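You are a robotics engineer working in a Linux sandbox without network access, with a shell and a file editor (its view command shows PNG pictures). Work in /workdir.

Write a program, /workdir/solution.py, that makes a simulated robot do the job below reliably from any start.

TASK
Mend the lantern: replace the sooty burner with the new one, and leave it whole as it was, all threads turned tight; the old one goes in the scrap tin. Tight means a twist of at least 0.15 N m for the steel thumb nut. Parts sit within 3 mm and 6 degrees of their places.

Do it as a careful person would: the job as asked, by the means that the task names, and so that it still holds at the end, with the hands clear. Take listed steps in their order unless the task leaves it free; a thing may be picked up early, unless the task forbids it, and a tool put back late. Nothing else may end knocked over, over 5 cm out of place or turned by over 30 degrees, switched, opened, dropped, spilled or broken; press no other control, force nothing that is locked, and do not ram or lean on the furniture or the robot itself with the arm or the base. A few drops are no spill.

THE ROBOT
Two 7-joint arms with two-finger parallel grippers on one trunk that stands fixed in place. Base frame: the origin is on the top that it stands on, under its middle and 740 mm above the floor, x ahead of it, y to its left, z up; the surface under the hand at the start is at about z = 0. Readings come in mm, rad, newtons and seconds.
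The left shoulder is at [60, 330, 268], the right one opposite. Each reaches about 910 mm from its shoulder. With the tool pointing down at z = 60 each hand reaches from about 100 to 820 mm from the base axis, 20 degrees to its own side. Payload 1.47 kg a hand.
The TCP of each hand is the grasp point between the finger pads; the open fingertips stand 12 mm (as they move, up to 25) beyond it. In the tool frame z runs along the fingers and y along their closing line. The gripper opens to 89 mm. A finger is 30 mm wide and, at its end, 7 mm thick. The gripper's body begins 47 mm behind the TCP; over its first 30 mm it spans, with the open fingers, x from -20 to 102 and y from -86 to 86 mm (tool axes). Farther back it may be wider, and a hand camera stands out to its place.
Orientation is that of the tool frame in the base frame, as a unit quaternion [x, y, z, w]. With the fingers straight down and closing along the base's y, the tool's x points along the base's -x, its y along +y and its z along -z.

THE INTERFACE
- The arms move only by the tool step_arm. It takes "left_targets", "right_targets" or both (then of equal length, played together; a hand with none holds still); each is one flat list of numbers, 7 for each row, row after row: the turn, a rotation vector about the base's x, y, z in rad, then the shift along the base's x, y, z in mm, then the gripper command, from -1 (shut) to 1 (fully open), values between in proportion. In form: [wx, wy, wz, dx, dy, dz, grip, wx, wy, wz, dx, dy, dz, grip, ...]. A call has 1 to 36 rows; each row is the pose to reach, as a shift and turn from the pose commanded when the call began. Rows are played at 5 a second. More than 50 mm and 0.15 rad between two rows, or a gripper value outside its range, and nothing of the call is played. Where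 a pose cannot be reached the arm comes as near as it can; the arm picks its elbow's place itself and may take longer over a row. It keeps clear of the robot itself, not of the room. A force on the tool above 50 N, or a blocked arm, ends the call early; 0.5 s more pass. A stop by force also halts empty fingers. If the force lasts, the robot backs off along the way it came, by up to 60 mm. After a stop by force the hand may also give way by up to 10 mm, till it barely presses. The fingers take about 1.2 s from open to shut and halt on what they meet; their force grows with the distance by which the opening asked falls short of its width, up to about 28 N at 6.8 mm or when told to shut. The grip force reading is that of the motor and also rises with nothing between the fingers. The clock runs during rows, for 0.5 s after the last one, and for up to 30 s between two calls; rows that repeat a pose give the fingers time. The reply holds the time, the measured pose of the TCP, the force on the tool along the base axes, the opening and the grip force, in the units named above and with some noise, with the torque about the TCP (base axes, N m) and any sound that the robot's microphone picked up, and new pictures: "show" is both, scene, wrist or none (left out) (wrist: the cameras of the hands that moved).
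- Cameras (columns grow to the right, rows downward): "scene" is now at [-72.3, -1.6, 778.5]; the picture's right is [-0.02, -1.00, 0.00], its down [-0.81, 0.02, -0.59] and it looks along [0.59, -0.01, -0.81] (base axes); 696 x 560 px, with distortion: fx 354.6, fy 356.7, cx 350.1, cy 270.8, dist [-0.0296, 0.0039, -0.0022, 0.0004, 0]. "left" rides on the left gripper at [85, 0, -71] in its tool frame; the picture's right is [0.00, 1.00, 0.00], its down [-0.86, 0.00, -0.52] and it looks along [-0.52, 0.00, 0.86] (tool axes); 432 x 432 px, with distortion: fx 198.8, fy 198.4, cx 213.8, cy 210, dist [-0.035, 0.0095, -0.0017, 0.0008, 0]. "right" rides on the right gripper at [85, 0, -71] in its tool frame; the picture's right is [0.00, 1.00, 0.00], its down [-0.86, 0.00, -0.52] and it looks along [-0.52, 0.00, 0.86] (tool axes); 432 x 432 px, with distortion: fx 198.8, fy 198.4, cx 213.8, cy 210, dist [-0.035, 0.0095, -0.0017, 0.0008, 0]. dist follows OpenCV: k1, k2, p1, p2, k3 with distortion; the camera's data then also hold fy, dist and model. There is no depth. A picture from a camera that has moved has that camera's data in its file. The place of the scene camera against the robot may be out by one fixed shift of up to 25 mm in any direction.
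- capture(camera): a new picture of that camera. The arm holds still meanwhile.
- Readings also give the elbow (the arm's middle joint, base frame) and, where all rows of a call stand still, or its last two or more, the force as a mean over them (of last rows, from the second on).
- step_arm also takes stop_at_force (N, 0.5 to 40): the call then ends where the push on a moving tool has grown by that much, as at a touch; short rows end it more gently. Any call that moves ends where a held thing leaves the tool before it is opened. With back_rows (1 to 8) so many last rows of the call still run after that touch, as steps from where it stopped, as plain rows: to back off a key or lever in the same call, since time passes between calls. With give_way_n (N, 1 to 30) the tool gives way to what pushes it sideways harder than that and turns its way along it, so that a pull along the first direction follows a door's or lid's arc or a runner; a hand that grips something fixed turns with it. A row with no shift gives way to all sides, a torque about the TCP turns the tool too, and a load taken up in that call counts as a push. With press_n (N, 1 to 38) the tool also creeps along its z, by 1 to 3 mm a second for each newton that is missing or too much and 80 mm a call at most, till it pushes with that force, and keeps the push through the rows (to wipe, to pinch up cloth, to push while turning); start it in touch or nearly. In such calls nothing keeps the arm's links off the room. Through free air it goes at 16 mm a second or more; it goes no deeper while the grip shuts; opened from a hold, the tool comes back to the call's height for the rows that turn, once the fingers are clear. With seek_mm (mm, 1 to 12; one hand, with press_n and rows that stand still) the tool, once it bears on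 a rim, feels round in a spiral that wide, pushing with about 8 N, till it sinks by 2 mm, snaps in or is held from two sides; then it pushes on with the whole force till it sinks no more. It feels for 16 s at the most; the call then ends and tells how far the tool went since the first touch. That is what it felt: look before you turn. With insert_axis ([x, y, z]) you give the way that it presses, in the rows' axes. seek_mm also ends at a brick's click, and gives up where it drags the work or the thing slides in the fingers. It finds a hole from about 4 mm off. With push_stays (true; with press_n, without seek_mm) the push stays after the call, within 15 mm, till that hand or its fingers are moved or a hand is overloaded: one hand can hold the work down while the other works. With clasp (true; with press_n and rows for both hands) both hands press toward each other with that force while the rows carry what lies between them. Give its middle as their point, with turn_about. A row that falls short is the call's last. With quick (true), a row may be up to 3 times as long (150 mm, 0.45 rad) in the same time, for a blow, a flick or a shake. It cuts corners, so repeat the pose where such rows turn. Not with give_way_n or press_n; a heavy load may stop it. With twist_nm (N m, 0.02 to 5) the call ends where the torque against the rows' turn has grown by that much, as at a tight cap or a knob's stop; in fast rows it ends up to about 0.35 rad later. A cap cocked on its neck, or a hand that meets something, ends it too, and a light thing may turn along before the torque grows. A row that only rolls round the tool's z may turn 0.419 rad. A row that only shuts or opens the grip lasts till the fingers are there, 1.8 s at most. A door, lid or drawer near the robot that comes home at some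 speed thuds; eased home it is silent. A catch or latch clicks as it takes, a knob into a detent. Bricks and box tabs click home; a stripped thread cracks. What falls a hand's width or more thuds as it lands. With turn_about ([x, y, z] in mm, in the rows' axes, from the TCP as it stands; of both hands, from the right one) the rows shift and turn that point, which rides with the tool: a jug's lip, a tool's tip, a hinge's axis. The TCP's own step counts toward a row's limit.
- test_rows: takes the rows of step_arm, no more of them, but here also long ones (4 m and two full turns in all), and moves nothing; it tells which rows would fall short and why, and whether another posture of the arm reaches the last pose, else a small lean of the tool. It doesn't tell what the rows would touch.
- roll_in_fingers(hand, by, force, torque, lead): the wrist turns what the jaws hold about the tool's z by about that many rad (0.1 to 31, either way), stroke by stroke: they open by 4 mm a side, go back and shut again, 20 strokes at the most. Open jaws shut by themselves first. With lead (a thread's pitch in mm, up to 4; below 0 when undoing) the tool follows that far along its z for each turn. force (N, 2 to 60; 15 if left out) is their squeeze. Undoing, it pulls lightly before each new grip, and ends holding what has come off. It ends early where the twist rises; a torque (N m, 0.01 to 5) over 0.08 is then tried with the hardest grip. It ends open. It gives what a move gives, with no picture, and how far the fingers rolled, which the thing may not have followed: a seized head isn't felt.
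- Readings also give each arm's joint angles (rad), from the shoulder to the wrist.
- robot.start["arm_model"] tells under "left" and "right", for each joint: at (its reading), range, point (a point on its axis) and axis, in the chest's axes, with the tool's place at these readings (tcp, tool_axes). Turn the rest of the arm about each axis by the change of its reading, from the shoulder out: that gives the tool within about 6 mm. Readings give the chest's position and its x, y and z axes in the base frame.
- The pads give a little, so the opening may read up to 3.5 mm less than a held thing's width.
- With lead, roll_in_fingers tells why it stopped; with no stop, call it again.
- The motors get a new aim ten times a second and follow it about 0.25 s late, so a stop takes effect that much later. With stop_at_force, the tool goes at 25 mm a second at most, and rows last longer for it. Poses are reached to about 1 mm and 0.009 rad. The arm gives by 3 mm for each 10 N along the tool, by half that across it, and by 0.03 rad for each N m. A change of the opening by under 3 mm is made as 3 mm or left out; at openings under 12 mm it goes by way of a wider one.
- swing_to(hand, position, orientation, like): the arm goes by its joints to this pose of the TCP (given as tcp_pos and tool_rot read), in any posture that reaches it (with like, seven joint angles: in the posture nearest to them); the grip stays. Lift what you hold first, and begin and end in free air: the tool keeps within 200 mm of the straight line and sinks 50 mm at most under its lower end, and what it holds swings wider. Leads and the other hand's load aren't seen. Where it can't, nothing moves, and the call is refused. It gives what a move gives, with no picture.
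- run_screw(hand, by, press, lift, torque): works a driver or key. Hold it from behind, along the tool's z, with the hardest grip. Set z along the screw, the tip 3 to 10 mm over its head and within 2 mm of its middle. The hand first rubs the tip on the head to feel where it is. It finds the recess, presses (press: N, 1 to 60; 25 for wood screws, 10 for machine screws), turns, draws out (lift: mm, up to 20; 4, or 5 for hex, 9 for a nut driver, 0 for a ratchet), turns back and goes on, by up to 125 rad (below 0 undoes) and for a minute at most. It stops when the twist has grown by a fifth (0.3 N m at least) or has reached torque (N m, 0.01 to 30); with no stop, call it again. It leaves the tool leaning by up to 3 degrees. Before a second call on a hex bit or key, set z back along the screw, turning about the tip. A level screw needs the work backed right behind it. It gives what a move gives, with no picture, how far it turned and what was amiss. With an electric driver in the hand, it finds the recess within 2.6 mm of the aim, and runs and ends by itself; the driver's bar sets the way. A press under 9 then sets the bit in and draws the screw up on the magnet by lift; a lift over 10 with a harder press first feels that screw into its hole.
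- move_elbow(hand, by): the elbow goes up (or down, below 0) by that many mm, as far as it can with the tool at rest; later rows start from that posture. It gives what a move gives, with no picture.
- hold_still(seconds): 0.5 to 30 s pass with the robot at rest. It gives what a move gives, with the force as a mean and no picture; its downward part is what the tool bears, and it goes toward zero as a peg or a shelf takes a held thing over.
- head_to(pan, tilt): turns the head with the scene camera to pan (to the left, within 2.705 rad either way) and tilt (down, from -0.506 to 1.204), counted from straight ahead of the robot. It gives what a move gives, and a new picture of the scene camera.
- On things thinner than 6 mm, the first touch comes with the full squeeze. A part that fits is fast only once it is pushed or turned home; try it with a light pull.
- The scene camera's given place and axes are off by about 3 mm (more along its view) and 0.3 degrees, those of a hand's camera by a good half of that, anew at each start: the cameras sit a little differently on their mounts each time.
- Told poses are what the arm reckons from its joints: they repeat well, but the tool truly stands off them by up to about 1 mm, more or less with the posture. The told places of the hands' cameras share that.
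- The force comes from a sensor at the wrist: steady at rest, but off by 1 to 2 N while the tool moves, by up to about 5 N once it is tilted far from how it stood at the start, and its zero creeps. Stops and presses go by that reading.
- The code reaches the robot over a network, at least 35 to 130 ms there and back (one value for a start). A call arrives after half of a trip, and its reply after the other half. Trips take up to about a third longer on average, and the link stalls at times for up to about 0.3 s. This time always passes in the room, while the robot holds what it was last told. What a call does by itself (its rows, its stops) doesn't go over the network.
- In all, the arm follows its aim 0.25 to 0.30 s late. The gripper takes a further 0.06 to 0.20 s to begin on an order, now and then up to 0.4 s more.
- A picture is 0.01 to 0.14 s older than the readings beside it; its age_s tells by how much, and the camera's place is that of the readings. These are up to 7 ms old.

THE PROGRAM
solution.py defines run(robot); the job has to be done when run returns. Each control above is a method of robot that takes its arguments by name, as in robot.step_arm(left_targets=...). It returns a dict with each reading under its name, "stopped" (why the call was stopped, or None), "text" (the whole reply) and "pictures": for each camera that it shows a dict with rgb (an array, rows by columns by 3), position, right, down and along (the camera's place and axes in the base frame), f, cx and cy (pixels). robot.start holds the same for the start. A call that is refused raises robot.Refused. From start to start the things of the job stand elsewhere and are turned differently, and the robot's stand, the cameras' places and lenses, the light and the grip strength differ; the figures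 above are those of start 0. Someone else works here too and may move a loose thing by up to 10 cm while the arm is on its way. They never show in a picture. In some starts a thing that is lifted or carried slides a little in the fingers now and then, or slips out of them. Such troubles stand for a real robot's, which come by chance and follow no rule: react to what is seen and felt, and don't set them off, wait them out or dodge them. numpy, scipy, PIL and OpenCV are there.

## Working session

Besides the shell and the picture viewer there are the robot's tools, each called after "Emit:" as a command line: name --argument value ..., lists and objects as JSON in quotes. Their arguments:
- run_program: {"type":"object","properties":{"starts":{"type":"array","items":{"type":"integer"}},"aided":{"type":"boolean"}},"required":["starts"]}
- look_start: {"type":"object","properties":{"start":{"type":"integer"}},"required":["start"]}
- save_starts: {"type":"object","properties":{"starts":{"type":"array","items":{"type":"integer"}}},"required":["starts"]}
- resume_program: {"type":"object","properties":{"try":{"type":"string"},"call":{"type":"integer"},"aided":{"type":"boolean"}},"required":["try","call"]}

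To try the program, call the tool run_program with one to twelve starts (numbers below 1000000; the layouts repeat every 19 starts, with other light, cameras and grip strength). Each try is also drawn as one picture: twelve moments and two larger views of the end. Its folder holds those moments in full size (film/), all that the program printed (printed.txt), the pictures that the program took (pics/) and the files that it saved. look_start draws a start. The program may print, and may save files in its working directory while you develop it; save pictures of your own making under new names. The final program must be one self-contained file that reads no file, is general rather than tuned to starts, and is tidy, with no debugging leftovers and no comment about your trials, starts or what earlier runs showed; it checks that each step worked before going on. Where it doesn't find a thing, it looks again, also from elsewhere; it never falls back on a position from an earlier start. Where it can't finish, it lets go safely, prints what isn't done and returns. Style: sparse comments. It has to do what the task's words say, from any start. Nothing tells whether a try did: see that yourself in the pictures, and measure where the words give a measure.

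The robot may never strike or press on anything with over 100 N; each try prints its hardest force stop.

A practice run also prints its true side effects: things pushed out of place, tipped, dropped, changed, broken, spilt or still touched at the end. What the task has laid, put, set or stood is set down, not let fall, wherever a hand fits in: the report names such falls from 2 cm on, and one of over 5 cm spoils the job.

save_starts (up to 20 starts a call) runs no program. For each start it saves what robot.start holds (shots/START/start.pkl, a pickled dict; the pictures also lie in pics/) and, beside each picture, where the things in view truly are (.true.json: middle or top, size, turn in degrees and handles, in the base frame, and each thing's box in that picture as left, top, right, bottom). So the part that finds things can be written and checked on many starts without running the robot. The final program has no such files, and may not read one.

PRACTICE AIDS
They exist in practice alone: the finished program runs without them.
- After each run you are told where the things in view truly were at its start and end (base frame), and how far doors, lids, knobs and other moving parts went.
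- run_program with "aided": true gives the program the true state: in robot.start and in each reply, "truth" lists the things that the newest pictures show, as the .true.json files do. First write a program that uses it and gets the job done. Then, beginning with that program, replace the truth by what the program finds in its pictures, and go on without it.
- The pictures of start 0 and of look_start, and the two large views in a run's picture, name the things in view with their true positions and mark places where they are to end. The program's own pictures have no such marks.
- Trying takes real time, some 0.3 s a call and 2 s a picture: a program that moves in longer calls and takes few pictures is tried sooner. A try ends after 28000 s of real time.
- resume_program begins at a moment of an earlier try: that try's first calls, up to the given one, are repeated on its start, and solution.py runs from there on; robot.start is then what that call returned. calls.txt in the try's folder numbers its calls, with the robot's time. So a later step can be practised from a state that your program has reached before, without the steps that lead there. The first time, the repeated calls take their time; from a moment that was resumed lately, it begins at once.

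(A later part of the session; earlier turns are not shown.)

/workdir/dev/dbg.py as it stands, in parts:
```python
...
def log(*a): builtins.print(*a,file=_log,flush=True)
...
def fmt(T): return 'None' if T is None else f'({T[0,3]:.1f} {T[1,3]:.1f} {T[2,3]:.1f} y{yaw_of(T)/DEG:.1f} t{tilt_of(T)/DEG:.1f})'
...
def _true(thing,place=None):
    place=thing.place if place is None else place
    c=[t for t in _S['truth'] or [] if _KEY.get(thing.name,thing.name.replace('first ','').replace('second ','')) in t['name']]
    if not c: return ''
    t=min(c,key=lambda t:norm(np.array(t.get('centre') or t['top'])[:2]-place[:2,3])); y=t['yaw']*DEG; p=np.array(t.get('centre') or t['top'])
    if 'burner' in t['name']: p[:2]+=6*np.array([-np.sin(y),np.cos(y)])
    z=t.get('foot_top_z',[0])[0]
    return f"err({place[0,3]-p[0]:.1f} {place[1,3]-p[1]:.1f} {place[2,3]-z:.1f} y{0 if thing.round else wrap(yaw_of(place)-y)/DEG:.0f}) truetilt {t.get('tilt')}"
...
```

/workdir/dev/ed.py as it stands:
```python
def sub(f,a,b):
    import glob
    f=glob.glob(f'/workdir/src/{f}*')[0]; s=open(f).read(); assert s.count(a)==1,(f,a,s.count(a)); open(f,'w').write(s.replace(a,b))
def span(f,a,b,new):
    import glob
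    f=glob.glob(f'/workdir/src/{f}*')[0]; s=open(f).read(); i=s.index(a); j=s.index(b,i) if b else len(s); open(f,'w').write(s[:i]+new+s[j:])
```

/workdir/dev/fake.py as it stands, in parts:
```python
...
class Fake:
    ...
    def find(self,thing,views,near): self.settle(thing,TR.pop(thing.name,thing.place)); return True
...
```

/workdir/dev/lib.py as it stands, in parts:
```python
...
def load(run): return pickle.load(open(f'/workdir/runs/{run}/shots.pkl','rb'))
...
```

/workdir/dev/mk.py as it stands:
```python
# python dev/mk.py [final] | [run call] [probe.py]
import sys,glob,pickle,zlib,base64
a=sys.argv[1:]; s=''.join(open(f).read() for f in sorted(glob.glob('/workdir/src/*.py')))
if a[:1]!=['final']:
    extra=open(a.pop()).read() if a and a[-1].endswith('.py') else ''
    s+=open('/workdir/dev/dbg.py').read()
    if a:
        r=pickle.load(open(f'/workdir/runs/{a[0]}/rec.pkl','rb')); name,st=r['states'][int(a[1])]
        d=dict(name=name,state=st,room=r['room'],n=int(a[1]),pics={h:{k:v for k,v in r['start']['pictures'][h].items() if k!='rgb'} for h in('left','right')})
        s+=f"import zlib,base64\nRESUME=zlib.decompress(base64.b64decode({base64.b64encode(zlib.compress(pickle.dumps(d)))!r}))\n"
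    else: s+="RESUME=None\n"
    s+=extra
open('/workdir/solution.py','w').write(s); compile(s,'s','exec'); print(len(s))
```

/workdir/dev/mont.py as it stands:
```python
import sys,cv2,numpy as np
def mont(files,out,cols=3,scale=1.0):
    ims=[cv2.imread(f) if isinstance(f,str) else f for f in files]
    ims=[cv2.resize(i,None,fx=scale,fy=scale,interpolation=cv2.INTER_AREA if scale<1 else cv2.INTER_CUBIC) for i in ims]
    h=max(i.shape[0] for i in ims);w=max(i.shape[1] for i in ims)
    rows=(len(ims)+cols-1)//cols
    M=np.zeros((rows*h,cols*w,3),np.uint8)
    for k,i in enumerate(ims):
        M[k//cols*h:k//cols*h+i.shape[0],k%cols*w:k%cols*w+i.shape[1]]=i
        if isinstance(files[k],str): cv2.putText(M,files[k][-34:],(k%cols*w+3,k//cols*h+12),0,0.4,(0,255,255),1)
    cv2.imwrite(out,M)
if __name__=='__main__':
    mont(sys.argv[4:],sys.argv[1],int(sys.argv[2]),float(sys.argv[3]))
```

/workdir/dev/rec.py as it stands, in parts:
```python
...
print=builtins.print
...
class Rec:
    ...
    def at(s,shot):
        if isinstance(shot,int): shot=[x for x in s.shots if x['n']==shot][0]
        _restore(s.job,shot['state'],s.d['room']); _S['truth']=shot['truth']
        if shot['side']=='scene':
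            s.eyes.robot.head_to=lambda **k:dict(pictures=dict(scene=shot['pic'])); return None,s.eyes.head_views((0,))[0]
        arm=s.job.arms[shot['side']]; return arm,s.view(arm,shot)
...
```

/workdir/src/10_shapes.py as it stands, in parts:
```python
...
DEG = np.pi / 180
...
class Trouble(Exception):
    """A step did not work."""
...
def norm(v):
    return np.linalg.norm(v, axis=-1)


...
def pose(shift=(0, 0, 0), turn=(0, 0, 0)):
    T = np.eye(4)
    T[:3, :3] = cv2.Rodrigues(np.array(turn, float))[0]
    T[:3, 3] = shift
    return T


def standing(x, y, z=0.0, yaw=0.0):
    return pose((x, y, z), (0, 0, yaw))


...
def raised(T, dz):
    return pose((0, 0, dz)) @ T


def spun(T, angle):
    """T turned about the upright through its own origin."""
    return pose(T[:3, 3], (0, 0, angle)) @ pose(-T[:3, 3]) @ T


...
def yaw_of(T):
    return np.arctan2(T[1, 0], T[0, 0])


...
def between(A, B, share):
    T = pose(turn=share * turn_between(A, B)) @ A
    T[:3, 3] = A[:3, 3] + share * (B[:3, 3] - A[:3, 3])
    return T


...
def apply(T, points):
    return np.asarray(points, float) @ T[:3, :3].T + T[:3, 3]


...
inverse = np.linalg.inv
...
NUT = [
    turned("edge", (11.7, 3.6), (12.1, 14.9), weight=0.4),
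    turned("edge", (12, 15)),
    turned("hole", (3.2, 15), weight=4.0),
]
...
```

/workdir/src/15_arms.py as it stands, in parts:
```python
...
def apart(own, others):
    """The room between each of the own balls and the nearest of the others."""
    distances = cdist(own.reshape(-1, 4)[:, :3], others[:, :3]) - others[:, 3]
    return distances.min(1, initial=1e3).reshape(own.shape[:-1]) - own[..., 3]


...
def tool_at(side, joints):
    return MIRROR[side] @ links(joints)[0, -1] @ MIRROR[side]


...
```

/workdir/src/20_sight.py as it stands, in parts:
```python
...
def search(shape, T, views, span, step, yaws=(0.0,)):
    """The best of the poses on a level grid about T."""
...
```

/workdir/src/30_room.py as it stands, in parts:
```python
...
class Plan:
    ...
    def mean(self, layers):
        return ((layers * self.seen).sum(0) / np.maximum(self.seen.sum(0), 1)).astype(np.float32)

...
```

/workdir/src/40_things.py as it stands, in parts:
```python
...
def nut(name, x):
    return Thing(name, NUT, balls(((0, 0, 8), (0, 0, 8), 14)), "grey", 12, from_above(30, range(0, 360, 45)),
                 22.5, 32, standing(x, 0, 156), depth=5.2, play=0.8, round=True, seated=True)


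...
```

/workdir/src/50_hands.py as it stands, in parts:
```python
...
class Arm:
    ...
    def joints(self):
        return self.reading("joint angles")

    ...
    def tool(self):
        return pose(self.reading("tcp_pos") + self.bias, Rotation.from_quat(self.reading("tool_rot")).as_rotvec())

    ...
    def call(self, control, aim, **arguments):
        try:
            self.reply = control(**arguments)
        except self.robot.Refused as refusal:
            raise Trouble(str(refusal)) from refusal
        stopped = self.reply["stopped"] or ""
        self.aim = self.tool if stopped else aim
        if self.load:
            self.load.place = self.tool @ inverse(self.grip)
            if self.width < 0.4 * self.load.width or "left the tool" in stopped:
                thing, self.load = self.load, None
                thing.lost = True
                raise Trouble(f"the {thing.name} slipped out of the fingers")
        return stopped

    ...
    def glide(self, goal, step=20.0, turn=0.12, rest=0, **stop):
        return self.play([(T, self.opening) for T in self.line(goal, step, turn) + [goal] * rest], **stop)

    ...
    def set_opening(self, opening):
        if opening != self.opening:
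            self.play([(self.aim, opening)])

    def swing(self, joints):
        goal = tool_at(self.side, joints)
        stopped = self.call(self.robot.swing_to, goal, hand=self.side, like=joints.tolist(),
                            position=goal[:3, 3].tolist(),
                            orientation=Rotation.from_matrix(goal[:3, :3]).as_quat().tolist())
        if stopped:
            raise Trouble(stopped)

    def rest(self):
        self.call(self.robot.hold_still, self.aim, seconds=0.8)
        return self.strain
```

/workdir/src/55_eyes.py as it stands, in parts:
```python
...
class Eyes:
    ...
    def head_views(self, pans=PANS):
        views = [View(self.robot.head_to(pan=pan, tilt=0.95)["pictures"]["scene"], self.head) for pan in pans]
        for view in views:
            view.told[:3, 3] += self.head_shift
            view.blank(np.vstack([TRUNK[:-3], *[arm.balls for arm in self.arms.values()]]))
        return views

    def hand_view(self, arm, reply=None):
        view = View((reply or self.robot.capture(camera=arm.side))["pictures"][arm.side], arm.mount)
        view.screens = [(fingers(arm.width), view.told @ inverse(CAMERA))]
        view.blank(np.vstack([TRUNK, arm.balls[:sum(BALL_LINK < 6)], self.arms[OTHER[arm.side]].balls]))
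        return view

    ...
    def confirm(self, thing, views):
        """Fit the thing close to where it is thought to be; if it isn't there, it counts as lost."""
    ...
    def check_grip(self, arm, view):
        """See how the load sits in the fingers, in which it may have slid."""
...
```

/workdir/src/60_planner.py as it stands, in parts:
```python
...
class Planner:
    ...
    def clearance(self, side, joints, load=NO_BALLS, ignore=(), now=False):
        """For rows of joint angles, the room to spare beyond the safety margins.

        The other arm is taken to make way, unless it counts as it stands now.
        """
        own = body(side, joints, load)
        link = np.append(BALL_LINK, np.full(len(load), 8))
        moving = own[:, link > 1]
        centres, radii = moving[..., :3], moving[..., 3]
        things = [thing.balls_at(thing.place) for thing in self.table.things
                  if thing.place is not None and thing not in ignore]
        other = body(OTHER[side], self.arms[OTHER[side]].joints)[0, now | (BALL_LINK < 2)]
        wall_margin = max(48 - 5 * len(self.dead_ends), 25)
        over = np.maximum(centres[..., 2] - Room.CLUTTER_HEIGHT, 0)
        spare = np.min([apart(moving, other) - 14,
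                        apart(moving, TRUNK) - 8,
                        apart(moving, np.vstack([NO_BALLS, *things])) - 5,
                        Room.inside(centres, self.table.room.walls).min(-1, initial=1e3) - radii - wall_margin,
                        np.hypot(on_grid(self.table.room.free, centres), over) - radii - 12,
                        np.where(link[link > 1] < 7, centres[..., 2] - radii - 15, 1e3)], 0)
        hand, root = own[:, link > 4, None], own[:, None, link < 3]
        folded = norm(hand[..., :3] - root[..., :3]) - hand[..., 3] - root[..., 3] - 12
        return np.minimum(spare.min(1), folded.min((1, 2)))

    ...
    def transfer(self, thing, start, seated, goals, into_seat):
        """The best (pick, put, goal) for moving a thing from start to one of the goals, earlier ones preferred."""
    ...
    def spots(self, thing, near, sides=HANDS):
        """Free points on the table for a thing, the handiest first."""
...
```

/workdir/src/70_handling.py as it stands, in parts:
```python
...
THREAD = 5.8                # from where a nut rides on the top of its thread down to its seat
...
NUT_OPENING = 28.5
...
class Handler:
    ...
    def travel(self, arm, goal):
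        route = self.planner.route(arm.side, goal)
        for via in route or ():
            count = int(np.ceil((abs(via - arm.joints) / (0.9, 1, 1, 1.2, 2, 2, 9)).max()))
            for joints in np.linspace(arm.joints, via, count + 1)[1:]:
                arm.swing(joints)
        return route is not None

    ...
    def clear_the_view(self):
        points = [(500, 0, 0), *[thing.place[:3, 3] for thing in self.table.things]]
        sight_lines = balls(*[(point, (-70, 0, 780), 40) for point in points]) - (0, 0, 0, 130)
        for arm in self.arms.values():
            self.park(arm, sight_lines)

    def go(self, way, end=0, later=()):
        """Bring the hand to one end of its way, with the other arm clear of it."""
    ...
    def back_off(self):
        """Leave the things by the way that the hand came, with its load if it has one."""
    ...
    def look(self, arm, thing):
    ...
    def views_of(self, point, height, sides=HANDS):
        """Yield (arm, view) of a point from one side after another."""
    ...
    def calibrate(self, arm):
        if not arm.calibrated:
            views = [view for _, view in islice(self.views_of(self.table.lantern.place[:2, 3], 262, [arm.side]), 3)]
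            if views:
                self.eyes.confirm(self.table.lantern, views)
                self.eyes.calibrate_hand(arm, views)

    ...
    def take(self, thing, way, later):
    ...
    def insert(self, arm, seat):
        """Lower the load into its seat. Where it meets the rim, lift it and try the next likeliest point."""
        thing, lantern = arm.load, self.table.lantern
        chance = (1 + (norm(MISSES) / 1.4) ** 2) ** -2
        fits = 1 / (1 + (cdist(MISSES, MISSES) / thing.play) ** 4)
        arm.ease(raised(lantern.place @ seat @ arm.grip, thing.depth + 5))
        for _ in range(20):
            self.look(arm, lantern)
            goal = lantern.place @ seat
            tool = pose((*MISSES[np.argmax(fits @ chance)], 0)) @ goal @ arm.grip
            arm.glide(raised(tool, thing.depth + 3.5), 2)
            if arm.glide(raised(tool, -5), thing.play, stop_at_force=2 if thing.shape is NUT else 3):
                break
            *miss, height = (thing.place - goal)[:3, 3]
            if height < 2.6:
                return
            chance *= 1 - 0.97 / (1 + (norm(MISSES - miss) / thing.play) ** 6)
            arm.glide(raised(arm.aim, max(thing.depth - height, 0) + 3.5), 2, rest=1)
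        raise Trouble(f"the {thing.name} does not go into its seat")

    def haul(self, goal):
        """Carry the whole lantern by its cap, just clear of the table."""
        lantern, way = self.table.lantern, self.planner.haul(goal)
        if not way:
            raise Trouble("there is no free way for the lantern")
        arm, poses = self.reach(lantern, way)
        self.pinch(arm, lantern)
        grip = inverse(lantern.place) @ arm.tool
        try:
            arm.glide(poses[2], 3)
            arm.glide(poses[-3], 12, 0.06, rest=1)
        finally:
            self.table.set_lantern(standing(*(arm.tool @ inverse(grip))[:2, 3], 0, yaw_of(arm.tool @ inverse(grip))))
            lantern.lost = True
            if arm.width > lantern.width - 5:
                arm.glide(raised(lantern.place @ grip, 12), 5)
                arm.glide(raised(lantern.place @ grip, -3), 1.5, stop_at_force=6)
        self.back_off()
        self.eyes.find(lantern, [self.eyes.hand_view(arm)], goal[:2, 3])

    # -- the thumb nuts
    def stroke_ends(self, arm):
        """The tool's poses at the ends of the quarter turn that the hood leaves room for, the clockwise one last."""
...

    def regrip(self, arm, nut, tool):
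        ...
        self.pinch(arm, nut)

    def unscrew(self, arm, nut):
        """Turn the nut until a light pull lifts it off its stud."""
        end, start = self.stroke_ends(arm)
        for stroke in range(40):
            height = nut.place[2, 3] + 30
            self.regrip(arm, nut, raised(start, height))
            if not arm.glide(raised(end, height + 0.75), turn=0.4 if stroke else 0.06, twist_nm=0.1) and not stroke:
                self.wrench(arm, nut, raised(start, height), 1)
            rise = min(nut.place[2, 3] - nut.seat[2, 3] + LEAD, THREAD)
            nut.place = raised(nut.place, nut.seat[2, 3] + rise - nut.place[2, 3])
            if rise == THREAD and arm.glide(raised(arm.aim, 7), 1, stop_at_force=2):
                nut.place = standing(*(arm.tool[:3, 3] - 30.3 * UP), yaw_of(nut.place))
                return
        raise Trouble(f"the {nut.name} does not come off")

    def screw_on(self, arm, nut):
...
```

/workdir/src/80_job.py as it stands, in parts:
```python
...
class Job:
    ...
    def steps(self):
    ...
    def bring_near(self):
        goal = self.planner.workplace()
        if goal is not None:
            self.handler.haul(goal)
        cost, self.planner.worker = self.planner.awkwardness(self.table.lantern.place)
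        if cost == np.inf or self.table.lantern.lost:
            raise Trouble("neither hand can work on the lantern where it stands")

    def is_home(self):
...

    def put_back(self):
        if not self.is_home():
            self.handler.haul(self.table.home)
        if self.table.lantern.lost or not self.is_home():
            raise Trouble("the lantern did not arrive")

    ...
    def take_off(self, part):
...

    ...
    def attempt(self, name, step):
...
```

```bash
cd /workdir && awk '/STEP fit the first thumb/,/STEP stand/' runs/027_start195/log.txt | grep -n "t_force=2\|GRIP\|CONFIRM\|STEP" | cut -c1-175 | head -90; grep CAL runs/027_start*/log.txt | cut -c1-200
```

```text
1:STEP fit the first thumb nut call 364 t 636.2 cpu 25
7:  CONFIRM first thumb nut  (378.8 55.9 -0.0 y-104.2 t0.0) q0.97[-0.0, 0.0, 0.0] err(-0.2 -0.1 -0.0 y0) truetilt 0
17:  GRIP first thumb nut (225.6 73.1 225.4 y-102.1 t0.5) q0.97[-0.7, -1.0, -0.0] q0.97[-0.0, -1.0, -0.7] err(0.6 -0.9 0.4 y0) truetilt 1
18:  CONFIRM lantern  (235.4 124.0 0.0 y-102.4 t0.0) q0.85[0.2, -0.2, -0.0] err(-0.6 -0.0 0.0 y-0) truetilt 0
22:  GRIP first thumb nut (224.0 73.5 171.3 y-102.3 t0.1) q0.95[0.1, 0.0, -0.0] q0.95[-0.0, 0.0, 0.1] err(0.0 -0.5 0.3 y0) truetilt 0
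23:  CONFIRM lantern  (235.5 123.9 0.0 y-102.3 t0.0) q0.88[0.1, 0.0, 0.0] err(-0.5 -0.1 0.0 y-0) truetilt 0
25:383 663.7 step_ r targets=18 t_force=2 -> [224.4, 73.7, 196.6] y122.5 F [0.0, -0.3, 0.1] T 0.0 w 22.1  stopped in row 9 (right hand): the force on the tool changed by as mu
28:  GRIP first thumb nut (224.0 73.3 170.2 y-102.3 t0.1) q0.95[-0.2, -0.3, -0.0] q0.95[-0.0, -0.3, -0.2] err(0.0 -0.7 0.2 y0) truetilt 0
29:  CONFIRM lantern  (235.3 124.1 0.0 y-102.4 t0.0) q0.89[-0.2, -0.2, 0.0] err(-0.7 0.1 0.0 y-0) truetilt 0
31:387 668.3 step_ r targets=18 t_force=2 -> [224.4, 73.6, 196.3] y122.5 F [0.1, -0.5, -0.1] T 0.0 w 22.1  stopped in row 8 (right hand): the force on the tool changed by as m
34:  GRIP first thumb nut (223.9 73.0 170.6 y-102.3 t0.1) q0.95[-0.0, -0.0, -0.0] q0.95[-0.0, -0.0, -0.0] err(-0.1 -1.0 -0.4 y0) truetilt 0
35:  CONFIRM lantern  (235.4 124.0 0.0 y-102.3 t0.0) q0.89[0.1, 0.1, 0.0] err(-0.6 -0.0 0.0 y-0) truetilt 0
37:391 672.8 step_ r targets=18 t_force=2 -> [223.7, 75.2, 197.2] y122.5 F [-0.2, 0.1, 0.3] T 0.0 w 22.1  stopped in row 8 (right hand): the force on the tool changed by as mu
40:  GRIP first thumb nut (223.4 74.4 170.4 y-102.3 t0.1) q0.95[0.3, 0.2, -0.0] q0.95[0.0, 0.2, 0.3] err(-0.6 -0.6 -0.6 y0) truetilt 0
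41:  CONFIRM lantern  (235.2 124.2 0.0 y-102.4 t0.0) q0.87[-0.2, -0.2, -0.0] err(-0.8 0.2 0.0 y-0) truetilt 0
43:395 677.1 step_ r targets=18 t_force=2 -> [225.4, 73.7, 196.5] y122.5 F [-0.4, -0.1, 0.1] T 0.0 w 22.1  stopped in row 8 (right hand): the force on the tool changed by as m
46:  GRIP first thumb nut (225.3 72.8 170.7 y-102.3 t0.1) q0.95[-0.3, -0.1, 0.0] q0.95[0.0, -0.1, -0.3] err(0.3 -1.2 -0.3 y0) truetilt 0
47:  CONFIRM lantern  (235.4 123.9 0.0 y-102.4 t0.0) q0.87[0.3, 0.2, 0.0] err(-0.6 -0.1 0.0 y-0) truetilt 0
49:399 681.9 step_ r targets=18 t_force=2 -> [223.4, 73.7, 197.1] y122.5 F [-0.4, 0.3, 0.3] T -0.01 w 22.1  stopped in row 8 (right hand): the force on the tool changed by as 
52:  GRIP first thumb nut (223.3 72.6 170.5 y-102.3 t0.1) q0.95[-0.3, 0.3, -0.0] q0.94[0.0, 0.3, -0.4] err(0.3 -1.4 -0.5 y0) truetilt 0
53:  CONFIRM lantern  (235.4 124.0 0.0 y-102.4 t0.0) q0.88[-0.1, 0.1, 0.0] err(-0.6 0.0 0.0 y-0) truetilt 0
55:403 686.6 step_ r targets=18 t_force=2 -> [224.0, 75.9, 197.2] y122.2 F [-0.2, 0.1, 0.7] T 0.0 w 22.1  stopped in row 8 (right hand): the force on the tool changed by as mu
58:  GRIP first thumb nut (224.2 75.0 170.5 y-102.6 t0.2) q0.95[0.3, -0.1, -0.0] q0.95[0.0, -0.2, 0.3] err(0.2 -1.0 -0.5 y0) truetilt 1
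59:  CONFIRM lantern  (235.4 123.9 0.0 y-102.4 t0.0) q0.87[0.1, 0.0, 0.0] err(-0.6 -0.1 0.0 y-0) truetilt 0
61:407 691.4 step_ r targets=18 t_force=2 -> [224.6, 72.5, 196.4] y122.8 F [-0.1, 0.7, 0.4] T 0.0 w 22.1  stopped in row 9 (right hand): the force on the tool changed by as mu
64:  GRIP first thumb nut (224.9 70.7 170.0 y-102.1 t0.2) q0.96[-0.2, -0.2, 0.0] q0.96[0.0, -0.2, -0.3] err(-0.1 -1.3 -1.0 y0) truetilt 1
65:  CONFIRM lantern  (235.4 124.1 0.0 y-102.5 t0.0) q0.90[-0.2, -0.0, 0.0] err(-0.6 0.1 0.0 y-0) truetilt 0
67:411 696.2 step_ r targets=18 t_force=2 -> [225.4, 75.0, 197.2] y122.2 F [-0.4, 0.2, 0.3] T 0.0 w 22.1  stopped in row 8 (right hand): the force on the tool changed by as mu
70:  GRIP first thumb nut (224.9 74.0 170.5 y-102.6 t0.3) q0.95[0.4, 0.0, -0.0] q0.95[0.0, 0.0, 0.4] err(-0.1 -1.0 -0.5 y0) truetilt 0
71:  CONFIRM lantern  (235.5 123.9 0.0 y-102.3 t0.0) q0.87[0.2, 0.1, -0.0] err(-0.5 -0.1 0.0 y-0) truetilt 0
73:415 700.8 step_ r targets=18 t_force=2 -> [223.0, 72.3, 197.1] y122.2 F [-0.3, 0.3, 0.4] T 0.0 w 22.1  stopped in row 8 (right hand): the force on the tool changed by as mu
76:  GRIP first thumb nut (223.0 71.0 170.4 y-102.6 t0.2) q0.94[-0.1, -0.1, -0.0] q0.94[0.0, -0.1, -0.1] err(-0.0 -1.0 -0.6 y0) truetilt 0
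77:  CONFIRM lantern  (235.4 123.9 0.0 y-102.4 t0.0) q0.85[-0.0, -0.1, 0.0] err(-0.6 -0.1 0.0 y-0) truetilt 0
79:419 705.3 step_ r targets=18 t_force=2 -> [222.3, 74.3, 197.0] y122.7 F [-0.2, 0.2, 0.5] T -0.01 w 22.1  stopped in row 8 (right hand): the force on the tool changed by as 
82:  GRIP first thumb nut (222.0 73.3 170.4 y-102.2 t0.2) q0.95[0.1, -0.0, -0.0] q0.95[0.0, -0.0, 0.1] err(0.0 -0.7 -0.6 y0) truetilt 1
83:  CONFIRM lantern  (235.4 123.8 0.0 y-102.2 t0.0) q0.86[0.1, 0.1, 0.0] err(-0.6 -0.2 0.0 y-0) truetilt 0
85:423 710.1 step_ r targets=18 t_force=2 -> [226.7, 72.7, 197.2] y122.8 F [-0.2, 0.0, 0.3] T 0.0 w 22.1  stopped in row 8 (right hand): the force on the tool changed by as mu
88:  GRIP first thumb nut (226.2 71.6 170.5 y-102.1 t0.3) q0.95[-0.3, 0.1, 0.0] q0.94[-0.0, 0.1, -0.3] err(0.2 -1.4 -0.5 y0) truetilt 0
89:  CONFIRM lantern  (235.3 123.8 -0.0 y-102.3 t0.0) q0.85[0.0, -0.1, -0.0] err(-0.7 -0.2 -0.0 y-0) truetilt 0
91:427 714.6 step_ r targets=18 t_force=2 -> [226.3, 75.7, 197.2] y122.2 F [-0.3, 0.1, 0.3] T 0.0 w 22.1  stopped in row 8 (right hand): the force on the tool changed by as mu
94:  GRIP first thumb nut (226.2 74.5 170.5 y-102.6 t0.2) q0.95[0.3, 0.1, -0.0] q0.95[0.0, 0.1, 0.3] err(0.2 -0.5 -0.5 y0) truetilt 0
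95:  CONFIRM lantern  (235.4 124.1 0.0 y-102.4 t0.0) q0.88[-0.3, 0.0, 0.0] err(-0.6 0.1 0.0 y-0) truetilt 0
97:431 719.4 step_ r targets=18 t_force=2 -> [224.5, 71.4, 196.9] y122.8 F [-0.3, -0.1, 0.5] T -0.01 w 22.1  stopped in row 8 (right hand): the force on the tool changed by as
100:  GRIP first thumb nut (224.0 70.3 170.3 y-102.1 t0.4) q0.95[-0.2, -0.0, 0.0] q0.95[0.0, -0.1, -0.2] err(0.0 -0.7 -0.7 y0) truetilt 0
101:  CONFIRM lantern  (235.3 124.0 -0.0 y-102.4 t0.0) q0.87[0.1, -0.1, -0.0] err(-0.7 -0.0 -0.0 y-0) truetilt 0
103:435 724.4 step_ r targets=18 t_force=2 -> [222.3, 76.1, 197.1] y122.1 F [-0.2, 0.1, 0.4] T -0.01 w 22.1  stopped in row 8 (right hand): the force on the tool changed by as
106:  GRIP first thumb nut (222.3 74.9 170.4 y-102.7 t0.2) q0.95[-0.2, 0.1, 0.0] q0.95[-0.0, 0.1, -0.2] err(0.3 -1.1 -0.6 y0) truetilt 0
107:  CONFIRM lantern  (235.5 123.9 -0.0 y-102.3 t0.0) q0.88[0.3, -1.2, -0.0] err(-0.5 -0.1 -0.0 y-0) truetilt 0
109:439 729.1 step_ r targets=18 t_force=2 -> [226.6, 74.2, 197.0] y122.6 F [-0.3, 0.2, 0.4] T 0.0 w 22.1  stopped in row 8 (right hand): the force on the tool changed by as m
112:  GRIP first thumb nut (226.6 73.0 170.5 y-102.2 t0.2) q0.95[-0.0, -0.0, 0.0] q0.95[-0.0, -0.0, -0.0] err(-0.4 -1.0 -0.5 y0) truetilt 0
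113:  CONFIRM lantern  (235.4 124.0 -0.0 y-102.4 t0.0) q0.89[-0.0, -0.1, 0.0] err(-0.6 0.0 -0.0 y-0) truetilt 0
115:443 733.9 step_ r targets=18 t_force=2 -> [224.3, 76.7, 196.9] y122.2 F [-0.1, 0.2, 0.4] T -0.01 w 22.1  stopped in row 8 (right hand): the force on the tool changed by as
118:  GRIP first thumb nut (223.7 75.6 170.5 y-102.6 t0.4) q0.95[0.3, -0.3, -0.0] q0.95[0.0, -0.3, 0.3] err(-0.3 -0.4 -0.5 y0) truetilt 0
119:  CONFIRM lantern  (235.1 123.8 -0.0 y-102.4 t0.0) q0.87[0.3, -0.2, -0.0] err(-0.9 -0.2 -0.0 y-0) truetilt 0
121:447 738.6 step_ r targets=18 t_force=2 -> [221.6, 73.0, 197.1] y122.8 F [-0.3, 0.0, 0.2] T 0.0 w 22.1  stopped in row 8 (right hand): the force on the tool changed by as m
124:  GRIP first thumb nut (221.6 71.8 170.0 y-102.2 t0.2) q0.95[-0.4, 0.1, 0.0] q0.95[-0.0, 0.1, -0.4] err(-0.4 -1.2 0.0 y0) truetilt 1
125:  CONFIRM lantern  (235.4 123.8 -0.0 y-102.4 t0.0) q0.89[0.3, -1.2, -0.0] err(-0.6 -0.2 -0.0 y-0) truetilt 0
127:451 743.4 step_ r targets=18 t_force=2 -> [225.9, 71.5, 197.1] y122.2 F [-0.3, 0.0, 0.5] T 0.0 w 22.1  stopped in row 8 (right hand): the force on the tool changed by as m
130:  GRIP first thumb nut (225.8 70.6 170.4 y-102.6 t0.2) q0.95[0.3, 0.1, -0.0] q0.95[0.0, 0.1, 0.2] err(-0.2 -0.4 -0.6 y0) truetilt 0
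131:  CONFIRM lantern  (235.5 123.8 -0.0 y-102.4 t0.0) q0.89[-0.0, 0.1, 0.0] err(-0.5 -0.2 -0.0 y-0) truetilt 0
133:455 749.0 step_ r targets=18 t_force=2 -> [223.8, 72.2, 192.0] y122.8 F [-1.1, -2.0, 1.1] T 0.01 w 22.1  stopped in row 13 (right hand): the force on the tool changed by a
201:  CONFIRM lantern  (236.4 122.0 -0.0 y-104.4 t0.0) q0.85[0.5, -0.5, 0.0] err(-0.6 -0.0 -0.0 y-0) truetilt 0
202:  CONFIRM first thumb nut seated (223.3 71.1 156.0 y-104.1 t0.0) q0.95[-1.3, 0.1, -0.0] err(-0.7 -0.9 0.0 y0) truetilt 0
203:STEP fit the second thumb nut call 521 t 897.4 cpu 29
208:  CONFIRM second thumb nut  (310.0 264.6 0.0 y-103.5 t0.0) q0.95[0.2, 0.0, 0.0] err(-1.0 -0.4 0.0 y0) truetilt 0
219:  GRIP second thumb nut (248.9 172.0 225.8 y-104.3 t0.4) q0.95[-0.2, -0.4, 0.0] q0.95[-0.0, -0.4, -0.2] err(-0.1 -1.0 -0.2 y0) truetilt 0
220:  CONFIRM lantern  (236.3 121.9 -0.0 y-103.7 t0.0) q0.82[0.0, -0.0, 0.0] err(-0.7 -0.1 -0.0 y0) truetilt 0
224:  GRIP second thumb nut (248.2 171.9 172.0 y-103.9 t0.2) q0.95[-0.3, 0.1, -0.0] q0.94[0.0, 0.1, -0.3] err(0.2 -1.1 -0.0 y0) truetilt 0
225:  CONFIRM lantern  (236.4 121.8 -0.0 y-103.9 t0.0) q0.80[0.1, 0.1, 0.0] err(-0.6 -0.2 -0.0 y0) truetilt 0
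227:540 922.1 step_ r targets=18 t_force=2 -> [248.6, 173.0, 196.7] y121.1 F [0.0, -0.2, 0.0] T 0.0 w 22.1  stopped in row 8 (right hand): the force on the tool changed by as 
230:  GRIP second thumb nut (247.8 173.0 170.9 y-103.9 t0.2) q0.94[0.5, 0.0, -0.0] q0.94[0.0, 0.0, 0.5] err(-0.2 -0.0 -0.1 y0) truetilt 0
231:  CONFIRM lantern  (236.6 121.9 -0.0 y-103.8 t0.0) q0.76[-0.1, 0.2, -0.0] err(-0.4 -0.1 -0.0 y0) truetilt 0
233:544 927.6 step_ r targets=18 t_force=2 -> [249.9, 172.7, 192.0] y121.1 F [-0.3, 0.3, 0.1] T 0.0 w 22.1  stopped in row 13 (right hand): the force on the tool changed by as
300:  CONFIRM lantern  (235.5 123.4 -0.0 y-106.2 t0.0) q0.78[-0.1, 0.4, 0.0] err(-0.5 0.4 -0.0 y1) truetilt 0
301:  CONFIRM second thumb nut seated (250.2 173.0 156.0 y-106.3 t0.0) q0.93[0.6, -0.5, -0.0] err(-0.8 -0.0 -0.0 y0) truetilt 0
302:STEP stand the lantern where it stood call 609 t 1074.3 cpu 31
runs/027_start191/log.txt:  CAL right 3 [ 0.66 -0.74 -2.25] [-0.15  0.13  0.06] bias [ 0.04  0.55 -0.17] q0.92[0.2, 0.3, 0.0] err(-0.5 0.9 -0.0 y-0) truetilt 0
runs/027_start191/log.txt:  CAL left 3 [ 0.84 -0.48 -4.13] [0.03 0.03 0.15] bias [-0.32 -0.64  0.26] q0.90[0.1, -0.0, -0.0] err(-0.0 0.4 -0.0 y-0) truetilt 0
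runs/027_start192/log.txt:  CAL left 3 [ 0.97 -0.57  0.33] [-0.23  0.06  0.01] bias [0.24 0.69 0.23] q0.94[0.1, -0.3, -0.0] err(-0.2 0.9 0.0 y-0) truetilt 0
runs/027_start194/log.txt:  CAL left 3 [-0.89  0.37 -2.91] [-0.02  0.07  0.17] bias [ 0.04 -0.52  0.35] q0.95[0.2, -0.2, -0.0] err(0.4 -0.0 0.0 y0) truetilt 0
runs/027_start195/log.txt:  CAL right 3 [ 0.48 -0.39 -0.12] [ 0.02 -0.05 -0.11] bias [-0.66  0.12 -0.05] q0.94[0.0, -0.2, 0.0] err(0.2 0.5 -0.0 y-0) truetilt 0
runs/027_start196/log.txt:  CAL right 3 [-0.28  0.48  2.03] [0.06 0.13 0.04] bias [-0.41 -0.3   0.08] q0.91[-0.1, 0.3, -0.0] err(-1.0 -0.2 -0.0 y-0) truetilt 0
runs/027_start197/log.txt:  CAL right 3 [ 1.85  0.77 -0.48] [-0.02  0.07 -0.05] bias [ 0.01  0.46 -0.01] q0.91[-0.0, 0.1, -0.0] err(-0.0 -0.9 0.0 y-0) truetilt 0
runs/027_start198/log.txt:  CAL left 3 [0.38 0.81 1.37] [0.02 0.09 0.13] bias [-0.49  0.8   0.26] q0.90[0.1, 0.2, 0.0] err(-1.3 2.3 0.0 y-0) truetilt 0
runs/027_start199/log.txt:  CAL left 3 [-0.39 -0.88 -0.69] [-0.06  0.06  0.09] bias [-0.32 -0.69  0.17] q0.94[0.1, -0.1, 0.0] err(-1.5 -1.5 -0.0 y-0) truetilt 0
runs/027_start200/log.txt:  CAL right 3 [ 0.17 -0.72 -3.04] [0.03 0.09 0.12] bias [0.42 0.26 0.36] q0.98[-0.2, 0.1, 0.0] err(0.7 1.1 -0.0 y-1) truetilt 0
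runs/027_start202/log.txt:  CAL right 3 [-0.45  0.63 -1.94] [0.1  0.   0.04] bias [-0.33  0.25 -0.11] q0.92[-0.3, 0.0, 0.0] err(-0.9 0.3 -0.0 y0) truetilt 0
runs/027_start202/log.txt:  CAL left 2 [ 0.64 -0.22 -3.09] [-0.14  0.13 -0.01] bias [ 0.72 -0.35 -0.2 ] q0.90[-0.2, 0.3, 0.0] err(-0.0 -0.7 -0.0 y-0) truetilt 0
runs/027_start203/log.txt:  CAL left 3 [-0.11  0.67  2.09] [-0.14  0.07  0.1 ] bias [ 0.98 -0.12  0.16] q0.96[0.2, -0.3, 0.0] err(0.0 -1.1 0.0 y0) truetilt 0
runs/027_start204/log.txt:  CAL left 3 [ 1.52  0.99 -0.98] [0.03 0.14 0.15] bias [ 0.68 -0.03  0.15] q0.95[0.2, 0.2, 0.0] err(0.3 0.8 0.0 y0) truetilt 0
```

```bash
cd /workdir && cat > dev/s3.py <<'E'
from rec import *
import re
allp=[]
for run in sorted(glob.glob('/workdir/runs/'+sys.argv[1]+'*')):
    R=Rec(run.split('/')[-1]); T=R.T; L=T.lantern; lines={int(l.split()[0]):l for l in open(run+'/log.txt') if l[0].isdigit()}
    pk=[]
    for s in R.shots:
        l=lines.get(s['n']+2,'')
        if s['side']=='scene' or 't_force=2 ' not in l: continue
        arm,v=R.at(s)
        if not arm.load or arm.load.shape is not NUT or arm.tool[2,3]<190: continue
        R.eyes.check_grip(arm,v); R.eyes.confirm(L,[v]); goal=L.place@arm.load.seat
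        m=re.search(r'-> (\[.*?\]) y([-\d.]+) F (\[.*?\])',l); p=np.array(eval(m[1]))+arm.bias; F=np.array(eval(m[3]))
        miss=arm.load.place[:3,3]+p-arm.tool[:3,3]-goal[:3,3]
        Rz=standing(0,0,0,yaw_of(arm.tool))[:3,:3]; pk.append((miss@Rz)[:2])
        if p[2]<194.5:
            h=((miss+0.15*F)@Rz)[:2]; side=(L.place[:3,3]-goal[:3,3])@Rz
            print(run[-3:],arm.side[0],len(pk),'hole',h,'lan',side[:2].round(),'z',round(miss[2],1),'mount',arm.mount.error[:3],'fail d',np.sort([norm(q-h) for q in pk[:-1]])[:4]); allp.append(h); pk=[]
allp=np.array(allp); print(allp.mean(0),allp.std(0))
E
cd dev && python s3.py 027
```

```text
191 r 2 hole [-1.75  0.15] lan [ 37. -37.] z 5.9 mount [ 0.66 -0.74 -2.25] fail d [2.84]
191 r 2 hole [-0.01 -1.33] lan [-37.  37.] z 5.9 mount [ 0.66 -0.74 -2.25] fail d [2.08]
192 l 2 hole [-0.15  0.48] lan [ 37. -37.] z 7.6 mount [ 0.97 -0.57  0.33] fail d [2.02]
192 l 1 hole [ 0.84 -0.36] lan [-37.  37.] z 5.8 mount [ 0.97 -0.57  0.33] fail d []
194 l 1 hole [ 0.22 -0.71] lan [-37.  37.] z 5.9 mount [-0.89  0.37 -2.91] fail d []
194 l 3 hole [-1.16  0.79] lan [ 37. -37.] z 5.8 mount [-0.89  0.37 -2.91] fail d [1.48 1.91]
195 r 19 hole [-1.09  1.71] lan [ 37. -36.] z 5.6 mount [ 0.48 -0.39 -0.12] fail d [0.92 1.34 1.34 1.56]
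195 r 2 hole [-0.27 -0.69] lan [-37.  37.] z 5.8 mount [ 0.48 -0.39 -0.12] fail d [0.89]
196 r 4 hole [-1.73  0.08] lan [ 37. -37.] z 6.0 mount [-0.28  0.48  2.03] fail d [1.38 2.57 3.11]
196 r 1 hole [ 0.08 -0.69] lan [-37.  37.] z 6.1 mount [-0.28  0.48  2.03] fail d []
197 r 4 hole [-0.54  0.77] lan [ 37. -37.] z 5.7 mount [ 1.85  0.77 -0.48] fail d [0.56 1.27 2.01]
197 r 1 hole [ 1.1  -0.59] lan [-37.  37.] z 5.9 mount [ 1.85  0.77 -0.48] fail d []
199 l 1 hole [0.28 0.9 ] lan [ 37. -37.] z 6.6 mount [-0.39 -0.88 -0.69] fail d []
199 l 6 hole [ 0.04 -0.55] lan [-37.  37.] z 5.8 mount [-0.39 -0.88 -0.69] fail d [0.62 0.84 1.02 1.79]
200 r 12 hole [-2.92  0.17] lan [ 37. -37.] z 6.0 mount [ 0.17 -0.72 -3.04] fail d [2.08 2.11 2.34 2.46]
200 r 3 hole [-1.34 -0.37] lan [-37.  37.] z 5.9 mount [ 0.17 -0.72 -3.04] fail d [1.58 1.68]
202 r 2 hole [-1.14  0.9 ] lan [ 37. -37.] z 6.1 mount [-0.45  0.63 -1.94] fail d [1.72]
202 r 3 hole [-0.68 -0.8 ] lan [-37.  37.] z 5.9 mount [-0.45  0.63 -1.94] fail d [1.06 1.9 ]
203 l 2 hole [-0.01 -0.46] lan [-37.  37.] z 5.8 mount [-0.11  0.67  2.09] fail d [1.29]
203 l 2 hole [0.04 0.64] lan [ 37. -37.] z 1.9 mount [-0.11  0.67  2.09] fail d [0.67]
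203 l 9 hole [1.13 0.44] lan [ 37. -37.] z 6.0 mount [-0.11  0.67  2.09] fail d [0.65 0.76 1.5  1.54]
[-0.43  0.02] [0.99 0.74]
```

```bash
cd /workdir && cat > /tmp/e.py <<'E'
import sys; sys.path.insert(0,'/workdir/dev')
from ed import *
sub('50','''        try:
            self.reply = control(**arguments)
        except self.robot.Refused as refusal:
            raise Trouble(str(refusal)) from refusal
''','''        self.reply = control(**arguments)
''')
span('50','    def swing(self','    def rest(','''    def swing(self, joints):
        """Returns False where the robot refuses."""
        goal = tool_at(self.side, joints)
        try:
            stopped = self.call(self.robot.swing_to, goal, hand=self.side, like=joints.tolist(),
                                position=goal[:3, 3].tolist(),
                                orientation=Rotation.from_matrix(goal[:3, :3]).as_quat().tolist())
        except self.robot.Refused:
            return False
        if stopped:
            raise Trouble(stopped)
        return True

''')
sub('70','''            for joints in np.linspace(arm.joints, via, count + 1)[1:]:
                arm.swing(joints)
''','''            if not all(arm.swing(joints) for joints in np.linspace(arm.joints, via, count + 1)[1:]):
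                return False
''')
sub('60','apart(moving, other) - 14','apart(moving, other) - 20')
sub('70','''        self.eyes.find(lantern, [self.eyes.hand_view(arm)], goal[:2, 3])
''','''        self.look(arm, lantern)
''')
sub('70','''            if rise == THREAD and arm.glide''','''            if stroke == 19:
                # Seen as it will be seen when it goes back on, the nut shows where to aim for the stud.
                self.look(arm, nut)
                nut.seat[:2, 3] = (inverse(self.table.lantern.place) @ nut.place)[:2, 3]
            if rise == THREAD and arm.glide''')
sub('80','''        if cost == np.inf or self.table.lantern.lost:''','''        if cost == np.inf:''')
sub('80','''        if self.table.lantern.lost or not self.is_home():''','''        if not self.is_home():''')
E
python /tmp/e.py
cat > dev/q1.py <<'E'
def _truth_of(thing,near):
    c=[t for t in _S['truth'] or [] if thing.name.replace('first ','').replace('second ','') in t['name']]
    for o in _S['job'].table.nuts:
        if thing.shape is NUT and o is not thing: c=[t for t in c if norm(np.array(t['centre'])-apply(o.place,(0,0,7.5)))>9]
    return min(c,key=lambda t:norm(np.array(t['centre'])-near)) if c else None
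def _loosen(H,arm,nut,start,tag):
    widths={}
    for angle in (30*DEG,15*DEG,0): H.regrip(arm,nut,spun(start,angle)); widths[angle]=arm.width
    arm.set_opening(NUT_OPENING); un=arm.rest(); press=0; out=[]
    H.regrip(arm,nut,raised(spun(start,min(widths,key=widths.get)),0.5)); arm.glide(raised(arm.aim,-1))
    for k in range(14):
        sink=min(0.6*(int(press<4)-int(press>7)),arm.aim[2,3]-start[2,3]+3.2)
        arm.glide(raised(spun(arm.aim,1.5*DEG),-sink)); press,tw=arm.strain-un; out.append(round(float(-tw),2))
    print('LOOSEN',tag,out)
def probe(job):
    H=job.handler; T=job.table; rng=np.random.default_rng(int(abs(job.arms['left'].tool[0,3])*1000)+int(job.eyes.robot.start['pictures']['left']['rgb'].sum()%1000))
    for s in job.steps()[:2]: job.attempt(*s)
    unscrew=H.unscrew
    def un(arm,nut):
        H.unscrew=unscrew
        end,start=H.stroke_ends(arm); s=raised(start,186)
        _loosen(H,arm,nut,s,'initial'); H.screw_on(arm,nut); _loosen(H,arm,nut,s,'mine')
        unscrew(arm,nut)
    H.unscrew=un
    for part in (*T.nuts,T.hood,T.globe,T.old,T.new):
      try:
        new=part is T.new
        goals=[T.lantern.place@part.seat] if new else job.spots(part,[job.planner.worker])
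        plan=job.planner.transfer(part,part.place,part.seated,goals,new)
        if not plan and new: new=False; plan=job.planner.transfer(part,part.place,False,job.spots(part),False)
        if not job.arms[plan[0].side].calibrated and part.seated:
            H.calibrate(job.arms[plan[0].side]); plan=job.planner.transfer(part,part.place,part.seated,goals,new)
        pick,put,goal=plan; arm=job.arms[pick.side]; at_lantern=rng.random()<0.5 and (new or part.seated)
        if at_lantern and not new:
            bo=H.back_off; H.back_off=lambda:None
            try: H.take(part,pick,put.joints)
            finally: H.back_off=bo
            poses=H.close_in[2]; u=rng.random()
            if part is T.globe and u>.5: arm.glide(poses[2],10); arm.glide(between(poses[2],poses[3],2*u-1))
            elif part is T.globe: arm.glide(between(arm.aim,poses[2],2*u),10)
            else: arm.glide(raised(arm.aim,u*(poses[3]-arm.aim)[2,3]),10)
            lean=min(max(part.place[2,3]-part.seat[2,3]-part.depth-8,0)*0.4,8)
        else:
            H.take(part,pick,put.joints); H.go(put,-1); poses=put.poses; H.close_in=arm,part.opening,poses
            arm.glide(raised(arm.aim,-rng.uniform(0,135) if at_lantern else rng.uniform(-30,20 if part is T.globe else 90)),15); lean=8 if at_lantern else 35
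        up=arm.aim; kick=rng.uniform(-1,1,2)*min(lean/3,2)
        arm.glide(pose((*kick,0))@up@pose(turn=(rng.uniform(-.5,.5)*lean*DEG,rng.uniform(-1,1)*lean*DEG,0)))
        log('DROP',part.name,'lantern' if at_lantern else 'table',fmt(part.place)); frm=part.place
        arm.load=None; arm.set_opening(part.opening+6); arm.rest(); arm.glide(up); H.back_off()
        part.lost=True; part.place=standing(*frm[:2,3],0,yaw_of(frm)); n0=len(_S['shots']); t=None
        for a,v in islice(H.views_of(frm[:2,3],290),3): t=_truth_of(part,frm[:3,3]) or t
        if t is None: H.clear_the_view(); job.eyes.head_views((0,)); t=_truth_of(part,frm[:3,3])
        print('FELL',part.name,'lantern' if at_lantern else 'table',fmt(frm),t and (t['centre'],t['tilt'],t['foot_top_z'],'dist',round(norm(t['centre'][:2]-frm[:2,3])),'tolan',round(norm(t['centre'][:2]-T.lantern.place[:2,3]))))
        if t is None: continue
        c=np.array(t['centre']); part.place=standing(*c[:2],t['foot_top_z'][0],t['yaw']*DEG)
        for a,v in islice(H.views_of(c[:2],t['foot_top_z'][1]+85),3): pass
        log('FALLSHOTS',part.name,[s['n'] for s in _S['shots'][n0:]],list(c))
        if part.shape is not NUT and norm(c[:2]-T.lantern.place[:2,3])<9 and t['tilt']<6 or part.shape is NUT and t['foot_top_z'][0]>150 and t['tilt']<6:
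            part.seated=True; part.lost=False
            part.place=standing(*(T.lantern.place@part.seat)[:2,3],t['foot_top_z'][0],t['yaw']*DEG if part is T.hood else yaw_of(T.lantern.place))
            if part is not T.new: job.take_off(part)
      except Exception as e:
        print('ERR',part.name,repr(e)); log(traceback.format_exc())
        try:
            H.back_off()
        except Exception as e: print('ERR2',repr(e))
        if any(a.load for a in job.arms.values()): return
E
python dev/mk.py dev/q1.py && cd dev && python fake.py 0
```

```text
89633
0 fir:l sec:l hoo:l glo:l soo:l new:l glo:l hoo:l fir:l sec:l The lantern is mended.
    calls 425 pics 43 t 700 cpu 20 [-11.   3. -11.]
```

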